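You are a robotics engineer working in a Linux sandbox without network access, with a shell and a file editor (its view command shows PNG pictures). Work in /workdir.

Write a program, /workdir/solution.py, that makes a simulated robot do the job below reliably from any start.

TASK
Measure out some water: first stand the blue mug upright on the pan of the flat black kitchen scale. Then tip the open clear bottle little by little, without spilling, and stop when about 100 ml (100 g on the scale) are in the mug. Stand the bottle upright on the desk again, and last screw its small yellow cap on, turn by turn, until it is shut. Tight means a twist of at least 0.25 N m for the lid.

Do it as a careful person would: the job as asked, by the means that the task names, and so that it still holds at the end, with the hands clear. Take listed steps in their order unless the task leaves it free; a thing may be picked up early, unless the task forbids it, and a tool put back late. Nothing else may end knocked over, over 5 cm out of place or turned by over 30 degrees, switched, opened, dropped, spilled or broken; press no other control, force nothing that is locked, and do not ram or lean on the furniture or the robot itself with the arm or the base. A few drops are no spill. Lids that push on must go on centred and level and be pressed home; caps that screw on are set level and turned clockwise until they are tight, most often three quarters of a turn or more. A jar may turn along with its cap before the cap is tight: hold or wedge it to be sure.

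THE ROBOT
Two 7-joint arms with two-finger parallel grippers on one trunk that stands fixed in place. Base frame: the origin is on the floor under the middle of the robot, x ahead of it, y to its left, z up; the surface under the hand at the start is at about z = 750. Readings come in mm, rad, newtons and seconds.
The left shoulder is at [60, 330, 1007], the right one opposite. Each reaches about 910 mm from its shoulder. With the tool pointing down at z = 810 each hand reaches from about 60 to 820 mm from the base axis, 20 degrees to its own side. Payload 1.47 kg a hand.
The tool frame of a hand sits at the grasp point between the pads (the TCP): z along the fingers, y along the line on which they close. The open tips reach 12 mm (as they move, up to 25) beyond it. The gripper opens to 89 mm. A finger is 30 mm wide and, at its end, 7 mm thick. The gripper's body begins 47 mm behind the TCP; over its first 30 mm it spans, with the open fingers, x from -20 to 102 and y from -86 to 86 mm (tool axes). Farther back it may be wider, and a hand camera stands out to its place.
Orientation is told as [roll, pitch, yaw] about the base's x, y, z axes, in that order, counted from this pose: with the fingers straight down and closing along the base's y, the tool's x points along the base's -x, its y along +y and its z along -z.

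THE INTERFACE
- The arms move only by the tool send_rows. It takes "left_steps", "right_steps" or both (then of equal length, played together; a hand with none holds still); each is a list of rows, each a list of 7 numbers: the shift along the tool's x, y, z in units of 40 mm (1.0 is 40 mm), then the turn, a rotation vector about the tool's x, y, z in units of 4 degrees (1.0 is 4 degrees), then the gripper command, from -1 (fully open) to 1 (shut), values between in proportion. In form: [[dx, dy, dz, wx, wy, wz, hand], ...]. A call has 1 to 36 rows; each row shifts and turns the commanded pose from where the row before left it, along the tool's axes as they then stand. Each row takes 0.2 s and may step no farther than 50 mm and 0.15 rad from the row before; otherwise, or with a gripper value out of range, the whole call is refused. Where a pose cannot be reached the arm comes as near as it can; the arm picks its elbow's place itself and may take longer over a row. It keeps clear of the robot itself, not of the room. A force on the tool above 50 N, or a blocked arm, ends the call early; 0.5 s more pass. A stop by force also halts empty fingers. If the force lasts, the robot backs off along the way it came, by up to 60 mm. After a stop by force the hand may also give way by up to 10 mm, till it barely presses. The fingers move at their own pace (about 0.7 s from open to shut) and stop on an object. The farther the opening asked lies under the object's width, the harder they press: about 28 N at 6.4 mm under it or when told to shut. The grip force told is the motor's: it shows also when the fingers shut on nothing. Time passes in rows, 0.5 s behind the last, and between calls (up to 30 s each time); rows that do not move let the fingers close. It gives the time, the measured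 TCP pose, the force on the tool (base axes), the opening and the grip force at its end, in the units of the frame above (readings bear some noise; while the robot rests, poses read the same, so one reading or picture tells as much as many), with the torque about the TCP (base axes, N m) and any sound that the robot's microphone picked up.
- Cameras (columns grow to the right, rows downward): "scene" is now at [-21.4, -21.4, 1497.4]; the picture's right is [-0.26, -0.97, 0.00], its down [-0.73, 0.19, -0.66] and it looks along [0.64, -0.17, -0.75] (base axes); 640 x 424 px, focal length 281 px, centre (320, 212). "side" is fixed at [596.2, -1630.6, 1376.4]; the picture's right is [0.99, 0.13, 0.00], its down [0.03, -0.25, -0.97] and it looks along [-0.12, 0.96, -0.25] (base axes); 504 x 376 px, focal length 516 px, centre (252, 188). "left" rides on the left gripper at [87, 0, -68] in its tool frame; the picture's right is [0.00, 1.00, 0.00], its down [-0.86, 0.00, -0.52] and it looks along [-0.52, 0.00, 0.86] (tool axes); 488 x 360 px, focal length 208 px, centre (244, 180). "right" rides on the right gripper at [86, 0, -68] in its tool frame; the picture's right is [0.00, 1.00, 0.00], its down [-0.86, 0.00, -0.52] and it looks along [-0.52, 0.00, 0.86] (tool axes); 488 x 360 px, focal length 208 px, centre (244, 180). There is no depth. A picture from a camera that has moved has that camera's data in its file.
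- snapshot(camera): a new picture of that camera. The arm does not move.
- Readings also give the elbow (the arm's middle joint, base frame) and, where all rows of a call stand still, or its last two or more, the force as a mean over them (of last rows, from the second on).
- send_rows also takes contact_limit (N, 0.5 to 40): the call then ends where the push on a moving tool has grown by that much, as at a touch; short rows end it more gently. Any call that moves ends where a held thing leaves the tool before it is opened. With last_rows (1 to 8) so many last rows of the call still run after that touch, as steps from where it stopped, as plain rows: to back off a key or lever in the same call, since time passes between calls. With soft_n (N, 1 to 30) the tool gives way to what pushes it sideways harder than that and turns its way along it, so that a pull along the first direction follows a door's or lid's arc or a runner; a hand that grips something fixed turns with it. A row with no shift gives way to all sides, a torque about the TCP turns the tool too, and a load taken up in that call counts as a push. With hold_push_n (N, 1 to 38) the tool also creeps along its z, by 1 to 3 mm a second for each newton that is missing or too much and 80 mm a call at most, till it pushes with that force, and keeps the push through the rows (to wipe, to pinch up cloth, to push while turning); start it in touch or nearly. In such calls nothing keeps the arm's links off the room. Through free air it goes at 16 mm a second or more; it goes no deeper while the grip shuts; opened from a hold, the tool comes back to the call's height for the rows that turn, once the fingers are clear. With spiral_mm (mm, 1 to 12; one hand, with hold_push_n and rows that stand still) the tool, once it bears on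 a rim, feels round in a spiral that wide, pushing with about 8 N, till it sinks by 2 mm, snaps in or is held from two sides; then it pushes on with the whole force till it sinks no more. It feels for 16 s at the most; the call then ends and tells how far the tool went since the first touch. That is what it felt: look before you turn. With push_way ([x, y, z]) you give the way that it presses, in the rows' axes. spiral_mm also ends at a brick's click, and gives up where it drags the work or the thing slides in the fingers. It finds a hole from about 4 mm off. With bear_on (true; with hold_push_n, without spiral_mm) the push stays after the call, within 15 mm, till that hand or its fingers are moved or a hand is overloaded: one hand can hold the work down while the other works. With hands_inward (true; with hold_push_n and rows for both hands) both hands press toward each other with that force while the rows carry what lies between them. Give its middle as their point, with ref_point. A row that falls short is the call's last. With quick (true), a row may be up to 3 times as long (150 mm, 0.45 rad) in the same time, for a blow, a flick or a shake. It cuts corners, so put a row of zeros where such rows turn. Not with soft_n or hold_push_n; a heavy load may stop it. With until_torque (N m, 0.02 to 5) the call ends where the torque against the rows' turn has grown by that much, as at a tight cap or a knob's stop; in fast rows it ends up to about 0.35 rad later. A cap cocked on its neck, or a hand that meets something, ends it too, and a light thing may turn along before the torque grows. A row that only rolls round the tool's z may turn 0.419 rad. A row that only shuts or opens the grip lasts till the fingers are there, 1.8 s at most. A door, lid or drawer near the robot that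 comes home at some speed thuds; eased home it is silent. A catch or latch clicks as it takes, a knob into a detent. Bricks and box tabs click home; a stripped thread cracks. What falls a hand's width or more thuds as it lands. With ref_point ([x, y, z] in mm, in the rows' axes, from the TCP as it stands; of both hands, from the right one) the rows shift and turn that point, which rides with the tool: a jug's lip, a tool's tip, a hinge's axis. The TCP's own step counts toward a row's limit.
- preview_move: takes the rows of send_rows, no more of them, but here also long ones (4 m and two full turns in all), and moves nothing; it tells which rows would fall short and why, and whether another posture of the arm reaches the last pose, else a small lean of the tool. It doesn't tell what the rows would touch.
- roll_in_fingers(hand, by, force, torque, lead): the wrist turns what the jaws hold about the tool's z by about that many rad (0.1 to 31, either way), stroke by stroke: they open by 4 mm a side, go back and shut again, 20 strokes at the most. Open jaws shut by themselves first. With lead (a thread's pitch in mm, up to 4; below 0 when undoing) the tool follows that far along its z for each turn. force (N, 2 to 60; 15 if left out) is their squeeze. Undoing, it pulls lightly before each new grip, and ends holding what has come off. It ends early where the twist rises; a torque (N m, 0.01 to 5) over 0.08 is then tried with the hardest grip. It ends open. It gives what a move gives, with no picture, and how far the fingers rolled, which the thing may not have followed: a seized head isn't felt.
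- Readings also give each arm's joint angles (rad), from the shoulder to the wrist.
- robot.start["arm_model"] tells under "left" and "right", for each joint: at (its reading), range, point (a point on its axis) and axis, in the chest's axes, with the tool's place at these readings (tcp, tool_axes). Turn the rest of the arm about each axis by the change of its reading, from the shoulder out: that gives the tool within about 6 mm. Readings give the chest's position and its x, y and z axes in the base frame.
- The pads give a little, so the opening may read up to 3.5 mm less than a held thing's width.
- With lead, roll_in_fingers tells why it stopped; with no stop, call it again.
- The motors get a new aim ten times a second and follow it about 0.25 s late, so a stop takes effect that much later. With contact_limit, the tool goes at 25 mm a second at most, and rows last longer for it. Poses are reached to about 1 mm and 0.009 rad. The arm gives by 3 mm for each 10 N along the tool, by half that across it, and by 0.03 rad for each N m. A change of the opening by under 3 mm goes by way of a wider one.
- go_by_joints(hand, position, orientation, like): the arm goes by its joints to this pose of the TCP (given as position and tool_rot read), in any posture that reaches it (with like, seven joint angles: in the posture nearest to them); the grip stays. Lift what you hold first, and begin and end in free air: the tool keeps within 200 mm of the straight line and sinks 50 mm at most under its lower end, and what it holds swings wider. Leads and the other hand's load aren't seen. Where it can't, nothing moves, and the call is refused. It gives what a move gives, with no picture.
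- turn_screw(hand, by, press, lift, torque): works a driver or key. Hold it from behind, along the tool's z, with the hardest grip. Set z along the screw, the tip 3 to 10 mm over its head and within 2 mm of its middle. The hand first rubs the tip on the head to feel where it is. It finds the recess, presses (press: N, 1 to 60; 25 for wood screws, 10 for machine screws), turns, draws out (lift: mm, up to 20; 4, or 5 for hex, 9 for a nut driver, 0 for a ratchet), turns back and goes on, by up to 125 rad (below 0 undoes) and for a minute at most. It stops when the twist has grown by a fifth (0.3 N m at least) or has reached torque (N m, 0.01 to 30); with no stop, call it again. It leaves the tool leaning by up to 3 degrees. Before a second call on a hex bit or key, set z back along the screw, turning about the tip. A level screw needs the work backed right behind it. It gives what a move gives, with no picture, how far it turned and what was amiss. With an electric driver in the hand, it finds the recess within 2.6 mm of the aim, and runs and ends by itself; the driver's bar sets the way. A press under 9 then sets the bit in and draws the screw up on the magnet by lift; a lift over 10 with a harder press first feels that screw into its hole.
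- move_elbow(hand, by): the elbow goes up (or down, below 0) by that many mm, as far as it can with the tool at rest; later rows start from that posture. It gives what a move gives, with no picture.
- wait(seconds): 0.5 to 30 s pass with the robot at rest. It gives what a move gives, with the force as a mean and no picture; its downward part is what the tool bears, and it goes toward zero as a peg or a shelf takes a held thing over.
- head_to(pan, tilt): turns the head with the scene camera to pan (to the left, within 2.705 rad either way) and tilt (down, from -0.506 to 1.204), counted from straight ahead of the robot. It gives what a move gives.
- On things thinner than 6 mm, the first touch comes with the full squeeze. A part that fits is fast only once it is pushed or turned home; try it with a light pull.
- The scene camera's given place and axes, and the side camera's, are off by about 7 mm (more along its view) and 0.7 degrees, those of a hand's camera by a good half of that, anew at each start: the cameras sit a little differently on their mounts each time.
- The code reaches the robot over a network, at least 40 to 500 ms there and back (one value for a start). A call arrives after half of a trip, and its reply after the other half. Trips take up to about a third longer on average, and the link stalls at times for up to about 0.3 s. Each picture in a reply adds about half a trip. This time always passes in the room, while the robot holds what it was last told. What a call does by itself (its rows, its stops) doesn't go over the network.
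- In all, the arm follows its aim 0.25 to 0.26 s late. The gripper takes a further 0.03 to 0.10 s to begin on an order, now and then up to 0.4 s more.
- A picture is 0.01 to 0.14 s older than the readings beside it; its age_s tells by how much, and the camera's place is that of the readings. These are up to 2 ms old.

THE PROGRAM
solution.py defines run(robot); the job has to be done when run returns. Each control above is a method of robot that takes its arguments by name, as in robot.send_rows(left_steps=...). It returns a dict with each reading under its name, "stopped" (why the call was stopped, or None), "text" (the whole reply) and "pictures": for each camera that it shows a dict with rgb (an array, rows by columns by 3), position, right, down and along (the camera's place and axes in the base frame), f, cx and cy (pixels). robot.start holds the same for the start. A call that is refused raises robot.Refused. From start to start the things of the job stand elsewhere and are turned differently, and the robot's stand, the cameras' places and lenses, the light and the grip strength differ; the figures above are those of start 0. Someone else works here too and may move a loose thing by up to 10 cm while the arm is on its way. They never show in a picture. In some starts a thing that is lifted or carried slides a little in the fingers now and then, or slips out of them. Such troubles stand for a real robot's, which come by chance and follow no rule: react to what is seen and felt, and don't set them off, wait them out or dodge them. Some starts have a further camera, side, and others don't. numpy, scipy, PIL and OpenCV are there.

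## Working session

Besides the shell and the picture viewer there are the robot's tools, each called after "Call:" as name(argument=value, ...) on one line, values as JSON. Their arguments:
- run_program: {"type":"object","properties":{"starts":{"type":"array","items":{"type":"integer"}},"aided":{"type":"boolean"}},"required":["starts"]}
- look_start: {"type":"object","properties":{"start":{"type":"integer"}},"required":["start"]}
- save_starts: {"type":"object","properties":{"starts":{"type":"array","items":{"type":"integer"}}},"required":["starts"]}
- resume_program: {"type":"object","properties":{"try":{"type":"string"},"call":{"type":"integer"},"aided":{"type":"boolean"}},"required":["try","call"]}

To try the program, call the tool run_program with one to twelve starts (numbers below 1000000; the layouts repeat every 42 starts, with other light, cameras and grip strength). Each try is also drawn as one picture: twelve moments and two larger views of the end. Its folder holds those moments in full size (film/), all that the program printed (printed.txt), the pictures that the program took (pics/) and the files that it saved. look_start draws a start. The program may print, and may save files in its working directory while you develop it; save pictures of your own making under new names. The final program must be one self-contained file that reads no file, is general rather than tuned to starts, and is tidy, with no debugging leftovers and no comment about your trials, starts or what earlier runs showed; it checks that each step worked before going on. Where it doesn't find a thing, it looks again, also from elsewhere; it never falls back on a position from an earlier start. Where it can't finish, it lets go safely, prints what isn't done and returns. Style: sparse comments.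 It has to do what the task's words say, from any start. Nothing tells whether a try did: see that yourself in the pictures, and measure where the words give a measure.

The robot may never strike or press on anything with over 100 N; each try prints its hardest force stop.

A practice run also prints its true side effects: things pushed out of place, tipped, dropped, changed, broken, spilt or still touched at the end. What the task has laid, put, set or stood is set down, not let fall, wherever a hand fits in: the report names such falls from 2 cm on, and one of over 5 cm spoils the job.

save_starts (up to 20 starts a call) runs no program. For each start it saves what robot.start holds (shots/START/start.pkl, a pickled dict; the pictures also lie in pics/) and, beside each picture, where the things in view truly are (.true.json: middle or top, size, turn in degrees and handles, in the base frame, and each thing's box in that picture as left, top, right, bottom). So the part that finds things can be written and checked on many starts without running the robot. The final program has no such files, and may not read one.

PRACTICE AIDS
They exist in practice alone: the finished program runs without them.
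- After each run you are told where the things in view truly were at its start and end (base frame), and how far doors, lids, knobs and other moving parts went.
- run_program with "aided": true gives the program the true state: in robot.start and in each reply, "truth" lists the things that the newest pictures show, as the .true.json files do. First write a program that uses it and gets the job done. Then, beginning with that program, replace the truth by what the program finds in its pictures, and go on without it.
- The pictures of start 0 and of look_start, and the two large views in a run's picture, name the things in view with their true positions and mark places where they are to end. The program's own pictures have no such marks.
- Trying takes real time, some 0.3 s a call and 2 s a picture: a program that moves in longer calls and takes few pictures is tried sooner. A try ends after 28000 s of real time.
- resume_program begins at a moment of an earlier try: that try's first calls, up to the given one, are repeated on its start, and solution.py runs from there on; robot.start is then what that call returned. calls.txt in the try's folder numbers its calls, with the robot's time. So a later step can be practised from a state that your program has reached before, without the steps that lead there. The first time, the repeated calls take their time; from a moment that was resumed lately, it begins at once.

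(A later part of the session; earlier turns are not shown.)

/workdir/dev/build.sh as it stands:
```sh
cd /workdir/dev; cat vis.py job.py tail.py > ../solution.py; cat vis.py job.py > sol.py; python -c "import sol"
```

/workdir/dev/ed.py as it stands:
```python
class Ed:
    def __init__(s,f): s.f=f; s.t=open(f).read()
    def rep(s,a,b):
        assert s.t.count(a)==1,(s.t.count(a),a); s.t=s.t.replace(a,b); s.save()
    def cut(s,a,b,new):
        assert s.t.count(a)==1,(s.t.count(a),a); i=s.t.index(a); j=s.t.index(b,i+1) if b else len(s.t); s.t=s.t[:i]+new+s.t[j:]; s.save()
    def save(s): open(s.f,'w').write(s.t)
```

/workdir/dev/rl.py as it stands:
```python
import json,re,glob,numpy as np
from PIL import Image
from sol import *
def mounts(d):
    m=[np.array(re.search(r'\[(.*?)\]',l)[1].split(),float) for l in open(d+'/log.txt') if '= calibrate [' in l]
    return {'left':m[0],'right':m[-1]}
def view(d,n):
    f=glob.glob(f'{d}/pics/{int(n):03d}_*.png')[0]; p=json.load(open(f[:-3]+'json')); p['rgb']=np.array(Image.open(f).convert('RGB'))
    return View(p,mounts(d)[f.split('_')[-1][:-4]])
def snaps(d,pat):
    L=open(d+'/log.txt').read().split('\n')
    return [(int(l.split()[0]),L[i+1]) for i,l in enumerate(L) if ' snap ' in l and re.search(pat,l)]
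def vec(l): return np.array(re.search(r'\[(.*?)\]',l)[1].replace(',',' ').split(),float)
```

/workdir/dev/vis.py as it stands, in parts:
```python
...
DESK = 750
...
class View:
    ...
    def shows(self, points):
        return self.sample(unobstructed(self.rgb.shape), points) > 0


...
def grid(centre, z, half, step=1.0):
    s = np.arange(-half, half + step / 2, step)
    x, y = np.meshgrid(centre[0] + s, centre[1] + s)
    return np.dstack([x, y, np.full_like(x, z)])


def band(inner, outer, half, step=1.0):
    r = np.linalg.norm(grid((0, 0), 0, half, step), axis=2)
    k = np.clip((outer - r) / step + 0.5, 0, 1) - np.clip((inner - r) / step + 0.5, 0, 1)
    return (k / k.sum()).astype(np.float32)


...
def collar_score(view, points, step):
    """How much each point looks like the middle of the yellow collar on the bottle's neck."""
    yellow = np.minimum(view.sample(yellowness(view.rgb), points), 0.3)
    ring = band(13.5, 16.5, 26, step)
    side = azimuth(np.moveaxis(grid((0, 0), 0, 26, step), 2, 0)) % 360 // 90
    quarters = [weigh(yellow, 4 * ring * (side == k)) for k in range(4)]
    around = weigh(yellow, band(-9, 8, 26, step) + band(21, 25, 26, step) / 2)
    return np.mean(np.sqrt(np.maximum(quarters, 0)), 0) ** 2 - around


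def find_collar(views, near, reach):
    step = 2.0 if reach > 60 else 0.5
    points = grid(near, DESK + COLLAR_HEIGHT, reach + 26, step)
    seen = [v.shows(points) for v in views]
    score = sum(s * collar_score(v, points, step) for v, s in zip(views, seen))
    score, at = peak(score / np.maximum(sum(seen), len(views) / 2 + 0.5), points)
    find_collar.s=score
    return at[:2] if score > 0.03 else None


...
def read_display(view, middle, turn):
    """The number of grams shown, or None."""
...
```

View /workdir/runs/015_start5/film.png

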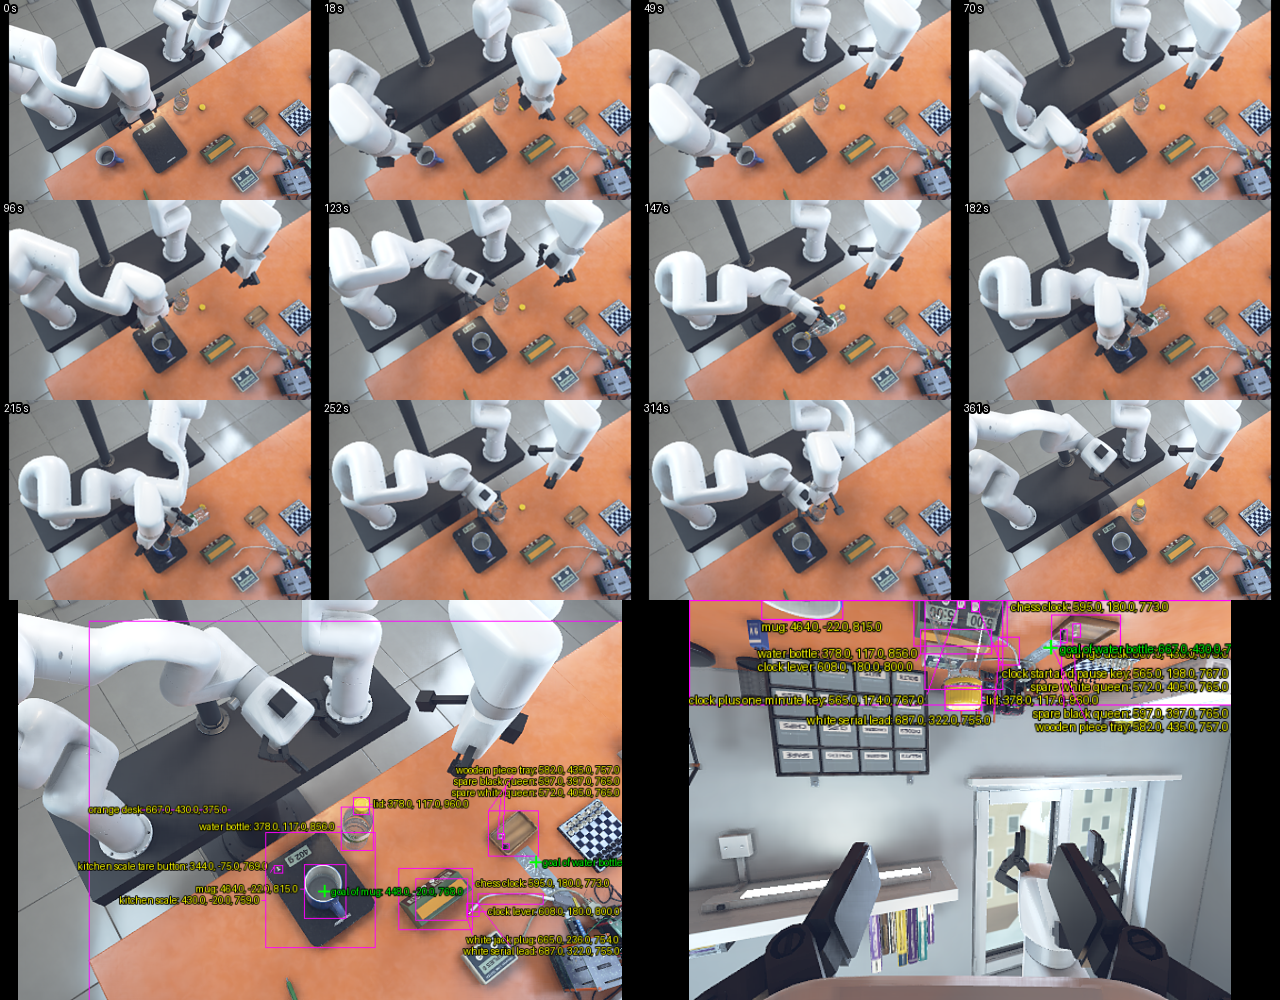

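```bash
cd /workdir/dev; python - <<'E'
from ed import Ed
e=Ed('rl.py')
e.rep("f=glob.glob(f'{d}/pics/{int(n):03d}_*.png')[0];","f=sorted([x for x in glob.glob(f'{d}/pics/*.png') if '/000_' not in x],key=lambda x:int(x.split('/')[-1].split('_')[0]))[[a for a,b in snaps(d,'snap')].index(n)];")
e=Ed('vis.py')
e.rep("    step = 2.0 if reach > 60 else 0.5\n    points = grid(near, DESK + COLLAR","    step = 1.0 if reach > 60 else 0.5\n    points = grid(near, DESK + COLLAR")
e.rep("band(13.5, 16.5, 26, step)","band(14.2, 16.2, 26, step)")
e.rep("    return at[:2] if score > 0.03 else None","    return at[:2] if score > 0.035 else None")
E
sh build.sh; cat > t7.py <<'E'
from rl import *
import sys,time
for d in sorted(glob.glob('../runs/'+sys.argv[1])):
    o=[]
    for n,l in snaps(d,'locate_bottle')+snaps(d,'in_place')[-1:]:
        if 'None' in l: continue
        v=view(d,n); t=vec(l); P=grid(t,950,176,1.0); s=collar_score(v,P,1.0)*v.shows(P); r=np.linalg.norm(P[...,:2]-t,axis=2)
        o.append('%.3f/%.3f'%(s[r<5].max(),s[r>8].max()))
    V=[view(d,n) for n,l in snaps(d,'left survey')]; t=vec(snaps(d,'locate_bottle')[0][1]); t0=time.time(); b=find_collar(V,(480,120),280); s=find_collar.s; dt=time.time()-t0
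    P=grid((480,120),950,306,1.); S=[v.shows(P) for v in V]; sc=sum(a*collar_score(v,P,1.) for v,a in zip(V,S))/np.maximum(sum(S),3); r=np.linalg.norm(P[...,:2]-t,axis=2)
    n,l=snaps(d,'watch_disp')[0]; lcd=vec(l)
    print(d[8:],*o,'survey %.3f/%.3f %.1fs'%(s,sc[r>10].max(),dt),'end',[read_display(view(d,n),lcd,0) for n,l in snaps(d,'left')[-3:]])
E
python t7.py '015*'
```

```text
015_start2 0.157/0.016 0.091/0.008 0.201/0.017 survey 0.148/0.012 0.6s end [None, 400, 400]
015_start32 0.104/0.021 0.059/0.008 0.097/0.014 survey 0.065/0.007 0.6s end [None, None, None]
015_start33 0.121/0.041 0.067/0.007 0.160/0.026 survey 0.129/0.015 0.6s end [None, 400, 400]
015_start4 0.126/0.033 0.090/0.009 0.171/0.019 survey 0.141/0.013 0.6s end [None, 405, 405]
015_start5 0.106/0.011 0.064/0.005 0.059/0.007 0.121/0.025 survey 0.094/0.008 0.6s end [None, None, None]
015_start8 0.138/0.018 0.077/0.011 0.144/0.024 survey 0.166/0.015 0.6s end [None, 400, 400]
```

```bash
cd /workdir && ls dev runs | head -80 && cat dev/build.sh && wc -l dev/*.py && cat dev/job.py
```

```text
dev:
a1.py
a2.py
a3.py
a4.py
aided.py
ba0.py
build.sh
common.py
dig.py
ed.py
font.txt
job.py
kin.py
m.png
m2.png
mkfont.py
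mont.py
mount0.pkl
mount1.pkl
mount2.pkl
mount3.pkl
mount32.pkl
mount33.pkl
mount8.pkl
p1.py
proto_base.py
rl.py
sol.py
t1.py
t2.py
t3.py
t4.py
t5.py
t6.py
t7.py
tail.py
vis.py

runs:
004_start0
005_start0
006_start0
007_start0
008_start0
009_start0
010_start0
011_start0
012_start1
012_start2
012_start3
012_start32
012_start33
012_start8
013_start0
014_start3
014_start32
015_start2
015_start32
015_start33
015_start4
015_start5
015_start8
cd /workdir/dev; cat vis.py job.py tail.py > ../solution.py; cat vis.py job.py > sol.py; python -c "import sol"
    21 dev/a1.py
    20 dev/a2.py
    17 dev/a3.py
    14 dev/a4.py
   144 dev/aided.py
    43 dev/ba0.py
     7 dev/common.py
    29 dev/dig.py
     7 dev/ed.py
   688 dev/job.py
    42 dev/kin.py
    27 dev/mkfont.py
    14 dev/mont.py
     6 dev/p1.py
    46 dev/proto_base.py
    13 dev/rl.py
  1006 dev/sol.py
    31 dev/t1.py
    12 dev/t2.py
    17 dev/t3.py
    12 dev/t4.py
    19 dev/t5.py
    16 dev/t6.py
    12 dev/t7.py
    43 dev/tail.py
   318 dev/vis.py
  2624 total


# ---------------------------------------------------------------- moving

# The fingers point down, lean toward the heading, and tip about it; the camera is behind them.
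Pose = namedtuple('Pose', 'x y z heading lean tip', defaults=(0, 0))

DOWN = np.diag([-1.0, 1, -1])
HAND_OUTLINE = np.array([(x, y * side, z) for side in (-1, 1) for x, y, z in [
    (-15, 52, 12), (15, 52, 12), (-20, 70, -20), (20, 70, -20), (-20, 86, -47), (20, 86, -47),
    (-20, 86, -77), (20, 86, -77), (60, 25, -47), (102, 25, -47), (102, 25, -90),
    (-75, 25, -70), (-75, 25, -115), (40, 45, -120), (40, 45, -180)]])
HOME = {'left': Pose(440, 280, 1120, 30), 'right': Pose(380, -280, 1120, -30)}
HOME_JOINTS = [0.8, -0.5, -0.35, 2.0, -0.2, 1.6, -2.4]
SHOULDER = {'left': (60, 330), 'right': (60, -330)}
OVERHEAD = DESK + 275


class Stop(Exception):
    """The job cannot go on."""


class Slipped(Exception):
    """What the hand holds has moved too far in the fingers."""


def orientation(heading, lean=0, tip=0):
    return Rotation.from_euler('ZXY', [heading, tip, -lean], degrees=True).as_matrix() @ DOWN


def turn_between(a, b):
    return Rotation.from_matrix(a.T @ b).as_rotvec(degrees=True)


def clearance(pose, centre, radius, top):
    """Gap between the open hand and an upright cylinder."""
    points = pose[:3] + HAND_OUTLINE @ orientation(*pose[3:]).T
    return np.maximum(np.linalg.norm(points[:, :2] - centre, axis=1) - radius, points[:, 2] - top).min()


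class Arm:
    def __init__(self, robot, side, readings):
        self.robot, self.side, self.readings = robot, side, readings
        self.grip = -1
        self.mount = np.zeros(6)
        self.aim = self.measured_pose((0, 0, 0))

    def reading(self, name):
        return np.array(self.readings[f'{self.side}_{name}'], float)

    @property
    def position(self):
        return self.reading('position')

    @property
    def axes(self):
        return Rotation.from_euler('xyz', self.reading('tool_rot')).as_matrix() @ DOWN

    def measured_pose(self, guess):
        def misfit(change):
            return np.r_[turn_between(self.axes, orientation(*(guess + change))), 0.02 * change]
        return Pose(*self.position, *(guess + least_squares(misfit, np.zeros(3)).x))

    def wrist_turn(self, place, heading):
        """How far the last joint is from its middle with the fingers pointing down."""
        middle = azimuth(np.subtract(place[:2], SHOULDER[self.side])) + (180 if self.side == 'left' else -180)
        return abs(heading - middle)

    def call(self, control, **arguments):
        reply = getattr(self.robot, control)(**arguments)
        self.readings.update(reply)
        return reply

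    def picture(self):
        return self.robot.snapshot(camera=self.side)['pictures'][self.side]

    def look(self):
        return View(self.picture(), self.mount)

    def plan(self, poses, step=30, turn=7, from_aim=False):
        way = [np.array(self.aim if from_aim else self.measured_pose(self.aim[3:]))]
        for pose in poses:
            change = pose - way[-1]
            count = int(max(np.linalg.norm(change[:3]) / step, abs(change[3:]).sum() / turn)) + 1
            way.extend(np.linspace(way[-1], pose, count + 1)[1:])
        rows, axes = [], orientation(*self.aim[3:]) if from_aim else self.axes
        for a, b in zip(way, way[1:]):
            following = orientation(*b[3:])
            rows.append(np.r_[(b - a)[:3] @ axes / 40, turn_between(axes, following) / 4, self.grip].tolist())
            axes = following
        return way, rows

    def can_reach(self, *poses):
        rows = self.plan(poses, 80, 20)[1]
        return 'fall short' not in self.robot.preview_move(**{self.side + '_steps': rows})['text']

    def go(self, *poses, step=30, turn=7, from_aim=False, **options):
        """Move straight from pose to pose, and tell whether the hand got to the last."""
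        def distance(pose):
            return (np.linalg.norm(pose[:3] - self.position)
                    + 2 * np.linalg.norm(turn_between(self.axes, orientation(*pose[3:]))))

        way, rows = self.plan(poses, step, turn, from_aim)
        for i in range(0, len(rows), 36):
            reply = self.call('send_rows', **{self.side + '_steps': rows[i:i + 36]}, **options)
            part = way[i:i + 37]
            if reply['stopped'] or distance(part[-1]) > 16:
                self.aim = self.measured_pose(min(part, key=distance)[3:])
                return False
        self.aim = poses[-1]
        return True

    def move(self, *poses, **options):
        if not self.go(*poses, **options):
            if 'left the tool' in (self.readings['stopped'] or ''):
                raise Slipped
            raise Stop(f"the {self.side} hand was held up: {self.readings['stopped'] or 'out of reach'}")

    def settle(self, pose, within=1.0):
        for _ in range(4):
            self.move(pose)
            if apart(self.position, pose) < within:
                break

    def rise(self, z=OVERHEAD):
        if self.position[2] < z - 20:
            self.move(Pose(*self.position[:2], z, *self.aim[3:]))

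    def touch_down(self, z, force=4):
        return not self.go(self.aim._replace(z=z), step=3, contact_limit=force)

    def set_grip(self, grip):
        self.grip = grip
        self.call('send_rows', **{self.side + '_steps': [[0] * 6 + [grip]] * 2})

    def holds(self, width):
        return self.grip > 0 and width - 9 < self.reading('opening') < width + 4

    def take_posture(self, pose, joints):
        turn = Rotation.from_matrix(orientation(*pose[3:]) @ DOWN).as_euler('xyz')
        try:
            self.call('go_by_joints', hand=self.side, position=list(pose[:3]), orientation=turn.tolist(), like=joints)
            self.aim = self.measured_pose(pose[3:])
        except self.robot.Refused:
            self.move(pose)

    def go_home(self):
        home = HOME[self.side]
        self.rise(1100)
        self.go(home._replace(heading=self.aim.heading))
        self.take_posture(home, HOME_JOINTS)


# ---------------------------------------------------------------- the job

WATER = 100
MUG_GRIP = MUG_HEIGHT - 22
BOTTLE_GRIP, BOTTLE_LEAN = 100, 68
CAP_GRIP = 26
LIFT = 40
SIDEWAYS = Pose(470, -70, 1130, 0, BOTTLE_LEAN)
SIDEWAYS_JOINTS = [0.45, -0.4, 0.3, 2.35, -1.35, 0.65, -1.4]
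BOTTLE_IN_HAND = orientation(0, BOTTLE_LEAN).T
PROFILE_Z = np.arange(BOTTLE_HEIGHT + 1.0)
PROFILE_R = np.interp(PROFILE_Z, [0, 130, 140, 190, 194, 195, 203, 204], [32, 32, 30, 13, 13, 16.5, 16.5, 14])


def first(results):
    return next((r for r in results if r is not None), None)


def looking_at(place, z, heading, offset=55):
    return Pose(*(place[:2] + offset * unit(heading)), z, heading)


def way_to_bottle(place, heading):
    return [Pose(*(place - back * unit(heading)), DESK + BOTTLE_GRIP + up, heading, BOTTLE_LEAN)
            for back, up in ((110, 220), (105, 150), (100, 90), (70, 25), (0, 0))]


def easy_heading(place):
    """Near the trunk the right hand has to reach across to hold the bottle."""
    return np.clip((430 - place[..., 0]) / 3, 0, 50)


def room_for_cap(cap, bottle, heading):
    """Gap from the cap to the bottle and the hand that holds it."""
    along = np.moveaxis(unit(heading), 0, -1)
    return np.min([np.linalg.norm(bottle - back * along - cap, axis=-1) - radius
                   for back, radius in ((0, 32), (60, 80), (130, 60), (200, 60))], axis=0)


class Job:
    def __init__(self, robot):
        readings = dict(robot.start)
        self.left, self.right = Arm(robot, 'left', readings), Arm(robot, 'right', readings)
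        self.views = []
        self.display = self.mug = self.bottle = self.cap = None
        self.label = self.foot = self.cap_grip = self.cap_height = None
        self.slide = 0
        self.empty, self.poured = None, 0

    @property
    def pan(self):
        middle, turn = self.display
        return middle + 104 * unit(turn)

    def survey(self):
        for arm in (self.left, self.right):
            arm.take_posture(HOME[arm.side], HOME_JOINTS)
        for arm, side in ((self.left, 1), (self.right, -1)):
            pictures = [arm.picture()]
            for x, y, z in ((470, 160, 1040), (420, 220, 1080), (520, 120, 1060)):
                for heading, lean, up in ((20, 0, 0), (100, -25, 60), (185, -32, 0), (270, -8, 30)):
                    arm.go(Pose(x + up / 2, side * y, z + up, side * heading, lean))
                    pictures.append(arm.picture())
                mount = calibrate(pictures)
                if mount is not None:
                    arm.mount = mount
                    views = [View(p, mount) for p in pictures]
                    if self.note_left(views) if arm is self.left else self.note_right(views):
                        break
            else:
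                raise Stop(f'the {arm.side} camera did not find the things')
            self.views += views
            arm.go_home()

    def note_left(self, views):
        self.bottle = find_collar(views, (480, 120), 280)
        self.cap = first(find_cap(v, (480, 150), 260) for v in views)
        return self.bottle is not None and self.cap is not None

    def note_right(self, views):
        self.mug = find_blue(views + self.views, (440, -230), 300)
        self.display = first(find_scale(v, (420, -70), 220) for v in views + self.views)
        return self.mug is not None and self.display is not None

    def search(self, arm, name, near, find):
        """Look down on a place, and then from round about it, till the thing shows."""
        arm.rise()
        for shift, up in (((0, 0), 0), ((0, 0), 90), ((90, 0), 40), ((0, 90), 40), ((-70, 0), 40), ((0, -90), 40)):
            arm.go(looking_at(near + shift, OVERHEAD + up, arm.aim.heading))
            view = arm.look()
            found = find(view)
            if found is not None:
                return view, found
        raise Stop(f'the {name} was not found')

    def check_scale(self):
        self.display = find_scale(self.left.look(), self.display[0], 130) or self.display

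    # The mug

    def place_mug(self):
        for _ in range(8):
            rim, handle = self.locate_mug()
            self.check_scale()
            if rim[2] > PAN + MUG_HEIGHT - 9 and apart(rim, self.pan) < 20:
                return
            try:
                heading = self.take_mug(rim, handle)
                if heading is not None:
                    self.carry_mug(heading)
            except Slipped:
                pass
            self.release_mug()
        raise Stop('the mug did not get onto the pan')

    def locate_mug(self):
        for _ in range(4):
            view, rim = self.search(self.right, 'upright mug', self.mug,
                                    lambda v: find_rim(v, self.mug, 180, (DESK + MUG_HEIGHT, PAN + MUG_HEIGHT)))
            self.mug, handle = rim[:2], find_handle(view, rim)
            if handle is not None and apart(view.eye, rim) < 70:
                return rim, handle
        raise Stop("the mug's handle was not found")

    def take_mug(self, rim, handle):
        """Grip the mug from above, across its handle; give the heading to set it down with."""
        hand, foot = self.right, rim[2] - MUG_HEIGHT

        def cost(headings):
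            here, there = headings
            wrist = max(hand.wrist_turn(rim, here), hand.wrist_turn(self.pan, there))
            gap = clearance(Pose(*self.pan, PAN + MUG_GRIP, there), self.bottle, 32, DESK + BOTTLE_HEIGHT)
            return max(wrist - 135, 0) + max(35 - gap, 0) + abs(there - here) / 15

        here, there = min(((handle + half, final + half) for half in range(-540, 181, 180)
                           for final in range(-110, 1, 10)), key=cost)
        hand.move(looking_at(rim, OVERHEAD, here))
        for offset, above in ((45, 95), (0, 35)):
            hand.move(looking_at(rim, rim[2] + above, here, offset))
            seen = find_rim(hand.look(), rim, 110, [rim[2]])
            if seen is None or apart(seen, rim) > 6:
                return None
            rim = (rim + seen) / 2
        hand.settle(Pose(*rim[:2], rim[2] + 25, here), 1.5)
        if hand.touch_down(foot + MUG_GRIP):
            return None
        hand.set_grip(1)
        return there if hand.holds(2 * MUG_RADIUS) else None

    def held_rim(self):
        """Where the rim of the held mug is, counted from the hand."""
        hand = self.right
        rim = find_rim(hand.look(), hand.position, 14, hand.position[2] + np.arange(-20, 29, 2), 0.3)
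        if rim is None or not hand.holds(2 * MUG_RADIUS):
            raise Slipped
        self.mug = rim[:2]
        return rim - hand.position

    def carry_mug(self, heading):
        hand = self.right
        gripped = self.held_rim()
        hand.move(hand.aim._replace(z=DESK + LIFT + MUG_GRIP), step=10)
        if gripped[2] - self.held_rim()[2] > 9:
            raise Slipped
        for _ in range(14):
            offset = self.held_rim()
            goal = np.r_[self.pan - offset[:2], DESK + LIFT + MUG_GRIP + gripped[2] - offset[2], heading, 0, 0]
            way = apart(goal, hand.position)
            if way < 5:
                self.check_scale()
                if apart(self.mug, self.pan) < 10:
                    return
                continue
            start = np.r_[hand.position[:2], goal[2], hand.aim[3:]]
            hand.go(Pose(*start), Pose(*(start + (goal - start) / np.ceil(way / 70))), step=15, contact_limit=4)

    def release_mug(self):
        hand = self.right
        if hand.grip > 0:
            self.mug = hand.position[:2]
            if hand.holds(2 * MUG_RADIUS):
                hand.touch_down(DESK + MUG_GRIP - 4, 5)
            hand.set_grip(-1)
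        hand.rise()

    # The bottle

    @property
    def bottle_axes(self):
        return self.right.axes @ BOTTLE_IN_HAND

    def locate_bottle(self):
        view, near = self.search(self.left, 'upright bottle', self.bottle, lambda v: find_collar([v], self.bottle, 150))
        self.bottle = first([find_collar([view], near, 8), near])

    def take_bottle(self):
        hand = self.right
        self.left.move(HOME['left']._replace(heading=270))
        for _ in range(6):
            hand.go_home()
            self.locate_bottle()
            self.left.move(Pose(max(self.bottle[0] + 20, 420), self.bottle[1] + 130, 1090, 270, 10))
            hand.take_posture(SIDEWAYS, SIDEWAYS_JOINTS)
            way = self.plan_grasp()
            hand.move(way[0])
            for pose in way[1:]:
                if not (self.bottle_in_place() and hand.go(pose, contact_limit=3)):
                    break
            else:
                if self.bottle_in_place() and self.grip_bottle():
                    return
            self.leave_bottle()
        raise Stop('the bottle could not be gripped')

    def plan_grasp(self):
        def cost(way):
            gap = min(clearance(p, self.mug, MUG_RADIUS, PAN + MUG_HEIGHT) for p in np.linspace(way[-2], way[-1], 6))
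            return abs(way[0].heading - easy_heading(self.bottle)) + 3 * max(20 - gap, 0)

        ways = sorted((way_to_bottle(self.bottle, h) for h in range(-40, 71, 5)), key=cost)
        way = first(w for w in ways[:10] if self.right.can_reach(*w))
        if way is None:
            raise Stop('the bottle is out of reach')
        return way

    def bottle_in_place(self):
        seen = find_collar([self.left.look()], self.bottle, 15)
        return seen is not None and apart(seen, self.bottle) < 8

    def grip_bottle(self):
        hand = self.right
        hand.set_grip(1)
        ahead = (self.bottle - hand.position[:2]) @ unit(hand.aim.heading)
        self.foot, self.slide = np.array([ahead, 0, DESK - hand.position[2]]), 0
        self.label = self.label_height()
        return hand.holds(62) and self.label is not None

    def label_height(self):
        axes = self.bottle_axes
        return find_label(self.right.look(), self.right.position - BOTTLE_GRIP * axes[:, 2], axes)

    def follow_slide(self, most):
        label = self.label_height()
        if label is None or not self.right.holds(62):
            raise Slipped
        change = self.label - label - self.slide
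        if abs(change) > 2:
            self.slide += change
            self.foot[2] -= change
        if abs(self.slide) > most:
            raise Slipped

    def leave_bottle(self):
        hand = self.right
        hand.set_grip(-1)
        for pose in way_to_bottle(self.bottle, hand.aim.heading)[-2::-1]:
            if pose.z > hand.position[2] - 25:
                hand.go(pose._replace(z=max(pose.z, hand.position[2])), step=15)

    def pouring_pose(self, tilt):
        """The hand's pose with the bottle tipped toward the mug, just clear of its rim."""
        heading = azimuth(self.pan - SHOULDER['right']) - 40
        cos, sin = unit(tilt)
        back = np.interp(tilt, [0, 70], [170, 12])
        along = (BOTTLE_HEIGHT - PROFILE_Z) * sin - PROFILE_R * cos + back
        below = (BOTTLE_HEIGHT - PROFILE_Z) * cos + PROFILE_R * sin
        gap = np.maximum(abs(along) - MUG_RADIUS, 0)
        floor = np.where(gap < 14, PAN + MUG_HEIGHT + np.sqrt(np.maximum(14 ** 2 - gap ** 2, 0)),
                         DESK + np.interp(tilt, [0, 20], [LIFT, 65]))
        mouth = np.r_[self.mug + back * unit(heading + 90), (floor + below).max()]
        axes = orientation(heading, BOTTLE_LEAN, tilt) @ BOTTLE_IN_HAND
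        return Pose(*(mouth - axes @ (self.foot + [0, 0, BOTTLE_HEIGHT])), heading, BOTTLE_LEAN, tilt)

    def tip_to(self, tilt, **options):
        now = self.right.aim.tip
        tilts = np.linspace(now, tilt, int(abs(tilt - now) / 3.5) + 2)[1:]
        self.right.move(*map(self.pouring_pose, tilts), step=18, **options)

    def carry_bottle(self, place, heading):
        """Carry the upright bottle low, crossing the desk on the robot's side."""
        hand, z = self.right, DESK + LIFT - self.foot[2]
        x, y = hand.position[:2]
        corner = (place[0], y) if place[0] < x else (x, place[1])
        hand.move(Pose(x, y, z, hand.aim.heading, BOTTLE_LEAN),
                  Pose(*corner, z, (hand.aim.heading + heading) / 2, BOTTLE_LEAN),
                  Pose(*place[:2], z, heading, BOTTLE_LEAN), step=12, turn=4)

    def measure_water(self):
        for _ in range(6):
            if not self.right.holds(62):
                self.take_bottle()
            try:
                self.pour()
            except Slipped:
                pass
            self.stand_bottle()
            if self.poured > WATER - 6:
                return
        raise Stop('the bottle kept slipping')

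    def pour(self):
        hand = self.right
        self.left.go_home()
        hand.move(hand.aim._replace(z=DESK + LIFT - self.foot[2]), step=8)
        self.follow_slide(8)
        upright = self.pouring_pose(0)
        self.carry_bottle(upright, upright.heading)
        for tilt in (35, 70):
            self.follow_slide(12)
            self.tip_to(tilt)
        self.follow_slide(15)
        grams = self.watch_display()
        if self.empty is None:
            self.empty = grams
        for _ in range(3):
            if self.poured > WATER - 4:
                return
            self.trickle()
            self.tip_to(self.right.aim.tip - 10)
            self.left.call('wait', seconds=1)
            self.poured = self.watch_display() - self.empty

    def watch_display(self):
        """Bring the left camera over the display, and read it."""
        eye = self.left
        spots = [(20, -70), (20, -70), (0, -40), (45, -110), (45, -20), (-10, -90)]
        for spot in spots:
            if apart(eye.position, self.display[0]) < 200:
                view = eye.look()
                self.display = find_scale(view, self.display[0], 20) or self.display
                grams = read_display(view, *self.display)
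                if grams is not None:
                    return grams
            for z, heading in itertools.product((1000, 1030, 1070), (20, 45, 70, 95)):
                pose = looking_at(self.display[0] + spot, z, heading, 87)
                way = eye.aim._replace(z=1100), pose._replace(z=1100), pose
                if eye.can_reach(*way, pose._replace(x=pose.x - 12, z=z - 12)):
                    eye.move(*way)
                    break
        raise Stop("the scale's display could not be read")

    def aim_mouth(self, view):
        """Keep up with where the camera sees the mug's rim and the bottle's neck."""
        hand, axes = self.right, self.bottle_axes
        expected = hand.position + axes @ (self.foot + [0, 0, COLLAR_HEIGHT])
        collar = find_held_collar(view, expected, axes)
        if collar is None:
            self.follow_slide(15)
        elif np.linalg.norm(collar - expected) > 5:
            self.foot += (collar - expected) @ axes
            self.slide = self.label - (self.label_height() or 0)
            self.follow_slide(20)
        rim = find_rim(view, self.mug, 110, [PAN + MUG_HEIGHT], 0.4)
        if rim is not None and apart(rim, self.mug) > 5:
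            self.mug = rim[:2]

    def trickle(self):
        """Tip on by small steps, the smaller the less is missing, till the scale shows enough."""
        hand, rate, unread = self.right, 0, 0
        then = hand.readings['clock'] - 1
        for _ in range(150):
            view, now = self.left.look(), hand.readings['clock']
            grams = read_display(view, *self.display)
            if grams is None or not -5 < grams - self.empty - self.poured < 15 + 15 * (now - then):
                unread += 1
                if unread > 2:
                    return
                continue
            rate = (rate + max(grams - self.empty - self.poured, 0) / (now - then)) / 2
            self.poured, unread = grams - self.empty, 0
            if self.poured + rate * (now - then) > WATER - 0.5:
                return
            then = now
            self.aim_mouth(view)
            if rate < 0.3 and hand.aim.tip < 82:
                more = 2
            else:
                wanted = np.clip((WATER - self.poured) / 7, 1.5, 5)
                more = np.clip(0.04 * wanted + 0.1 * (wanted - rate), -1, 0.7)
            if hand.aim.tip > 105:
                raise Stop('the bottle ran dry')
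            self.tip_to(hand.aim.tip + more, from_aim=hand.aim.tip > 76)

    def free_spot(self):
        """A bare place that both hands reach, with room to pick up the cap."""
        points = grid((440, 80), DESK, 260, 4)
        xy = points[..., :2]
        bare = bare_desk(self.views, points) | (np.linalg.norm(xy - self.bottle, axis=2) < 36)
        bare &= (abs(xy - self.pan + [18, 0]) > [110, 85]).any(2) & (np.linalg.norm(xy - self.cap, axis=2) > 20)
        room = 4 * cv2.distanceTransform(np.pad(bare, 1).astype(np.uint8), cv2.DIST_L2, 5)[1:-1, 1:-1]
        cost = (np.linalg.norm(xy - (440, 40), axis=2) + 100 * np.maximum(52 - room, 0)
                + 5 * np.maximum(92 - room_for_cap(self.cap, xy, easy_heading(xy)), 0)
                + 20 * np.maximum(abs(xy[..., 1] - self.pan[1] - 165) - 35, 0))
        return xy.reshape(-1, 2)[cost.argmin()]

    def stand_bottle(self):
        """Stand the bottle on the desk and take a fresh hold of it there."""
        hand = self.right
        if hand.aim.tip > 70:
            self.tip_to(70)
        self.left.go_home()
        self.cap = first([find_cap(self.left.look(), self.cap, 130), self.cap])
        try:
            if hand.aim.tip > 2:
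                self.tip_to(0)
            self.follow_slide(60)
            if apart(hand.position, self.bottle) > 15 or self.poured:
                spot = self.free_spot()
                self.carry_bottle(spot, easy_heading(spot))
        except Slipped:
            pass
        self.set_bottle_down()

    def set_bottle_down(self):
        hand = self.right
        held = hand.reading('opening') > 20
        if held:
            hand.touch_down(DESK + BOTTLE_GRIP - 25)
        self.bottle = hand.position[:2] + self.foot[0] * unit(hand.aim.heading)
        if held:
            hand.set_grip(-0.8)
            hand.go(hand.aim._replace(z=DESK + BOTTLE_GRIP, lean=BOTTLE_LEAN, tip=0), contact_limit=3)
        if not (held and self.grip_bottle()):
            self.leave_bottle()

    # The cap

    def cap_bottle(self):
        for _ in range(8):
            if not self.right.holds(62):
                self.take_bottle()
            try:
                if self.take_cap() and self.set_cap() and self.tighten():
                    return
            except Slipped:
                pass
            self.release_cap()
        raise Stop('the cap did not go on')

    def take_cap(self):
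        hand = self.left
        hand.grip = -0.2
        heading = np.clip(azimuth(self.bottle - self.cap) % 360 - 20, 60, 290)
        hand.move(hand.aim._replace(heading=heading, lean=0))
        self.cap = self.search(hand, 'cap', self.cap, lambda v: find_cap(v, self.cap, 220))[1]
        for above in (140, 55):
            hand.move(Pose(*self.cap, hand.aim.z, heading), Pose(*self.cap, DESK + above, heading))
            seen = find_cap(hand.look(), self.cap, 30)
            if seen is None or apart(seen, self.cap) > 6:
                return False
            self.cap = (self.cap + seen) / 2
        hand.settle(Pose(*self.cap, DESK + CAP_GRIP + 14, heading))
        hand.touch_down(DESK + CAP_GRIP)
        hand.set_grip(1)
        self.cap_grip, self.cap_height = self.held_cap(), hand.position[2]
        hand.move(hand.aim._replace(z=DESK + CAP_GRIP + 20), step=8)
        self.check_cap()
        hand.rise()
        return True

    def held_cap(self):
        """Where the held cap shows, in the tool's axes."""
        hand = self.left
        seen = find_cap(hand.look(), hand.position, 20, hand.position[2] - CAP_GRIP + CAP_HEIGHT / 2)
        if seen is None or not hand.holds(2 * CAP_RADIUS):
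            raise Slipped
        return np.r_[seen - hand.position[:2], 0] @ hand.axes

    def check_cap(self):
        if apart(self.held_cap(), self.cap_grip) > 4:
            raise Slipped

    def set_cap(self):
        hand = self.left
        hand.move(looking_at(self.bottle, OVERHEAD, 180))
        self.locate_bottle()
        self.check_cap()
        seat = self.cap_height + BOTTLE_HEIGHT - 6.5
        hand.settle(Pose(*self.bottle, seat + 18, 180), 2)
        hand.settle(Pose(*self.bottle, seat + 11, 180), 0.8)
        if not hand.touch_down(seat - 8):
            return False
        if hand.position[2] > seat + 3:
            hand.call('send_rows', left_steps=[[0] * 6 + [1]] * 3, hold_push_n=6, spiral_mm=4)
            hand.aim = hand.measured_pose(hand.aim[3:])
        return hand.position[2] < seat + 4 and hand.holds(2 * CAP_RADIUS)

    def roll(self, by, **options):
        hand = self.left
        wrist = hand.reading('joint angles')[6]
        reply = hand.call('roll_in_fingers', hand='left', by=by, lead=3.0 if by > 0 else -3.0, **options)
        hand.aim = hand.measured_pose((hand.aim.heading - np.degrees(hand.reading('joint angles')[6] - wrist), 0, 0))
        hand.grip = -0.2 if hand.reading('opening') > 38 else 1
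        return reply['fingers rolled'], 'torque asked for' in (reply['stopped'] or '')

    def tighten(self):
        """Turn the cap till it is tight, and try it with a light pull."""
        hand = self.left
        rolled, tight = self.roll(12.0, torque=0.4)
        hand.set_grip(1)
        seated = hand.aim
        if hand.go(seated._replace(z=seated.z + 8), step=1.5, contact_limit=3):
            return False
        hand.move(seated)
        return tight

    def release_cap(self):
        hand = self.left
        if hand.holds(2 * CAP_RADIUS):
            if apart(hand.position, self.cap) > 10:
                hand.rise()
                hand.move(Pose(*self.cap, OVERHEAD, hand.aim.heading))
            hand.move(hand.aim._replace(z=min(hand.aim.z, DESK + 55)))
            hand.touch_down(DESK + CAP_GRIP - 3)
        hand.set_grip(-0.2)
        hand.rise()

    def stand_clear(self):
        self.left.set_grip(-1)
        self.left.go_home()
        self.leave_bottle()


def run(robot):
    job = Job(robot)
    steps = [('finding the things', job.survey), ('standing the mug on the scale', job.place_mug),
             ('pouring 100 g and standing the bottle', job.measure_water),
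             ('screwing the cap on', job.cap_bottle), ('taking the hands away', job.stand_clear)]
    for i, (_, step) in enumerate(steps):
        try:
            step()
        except (Stop, robot.Refused) as reason:
            print(f'Stopped: {reason}. Not done: ' + '; '.join(name for name, _ in steps[i:]))
            return
    print(f'Done: {job.poured} g of water are in the mug and the bottle is shut.')
```

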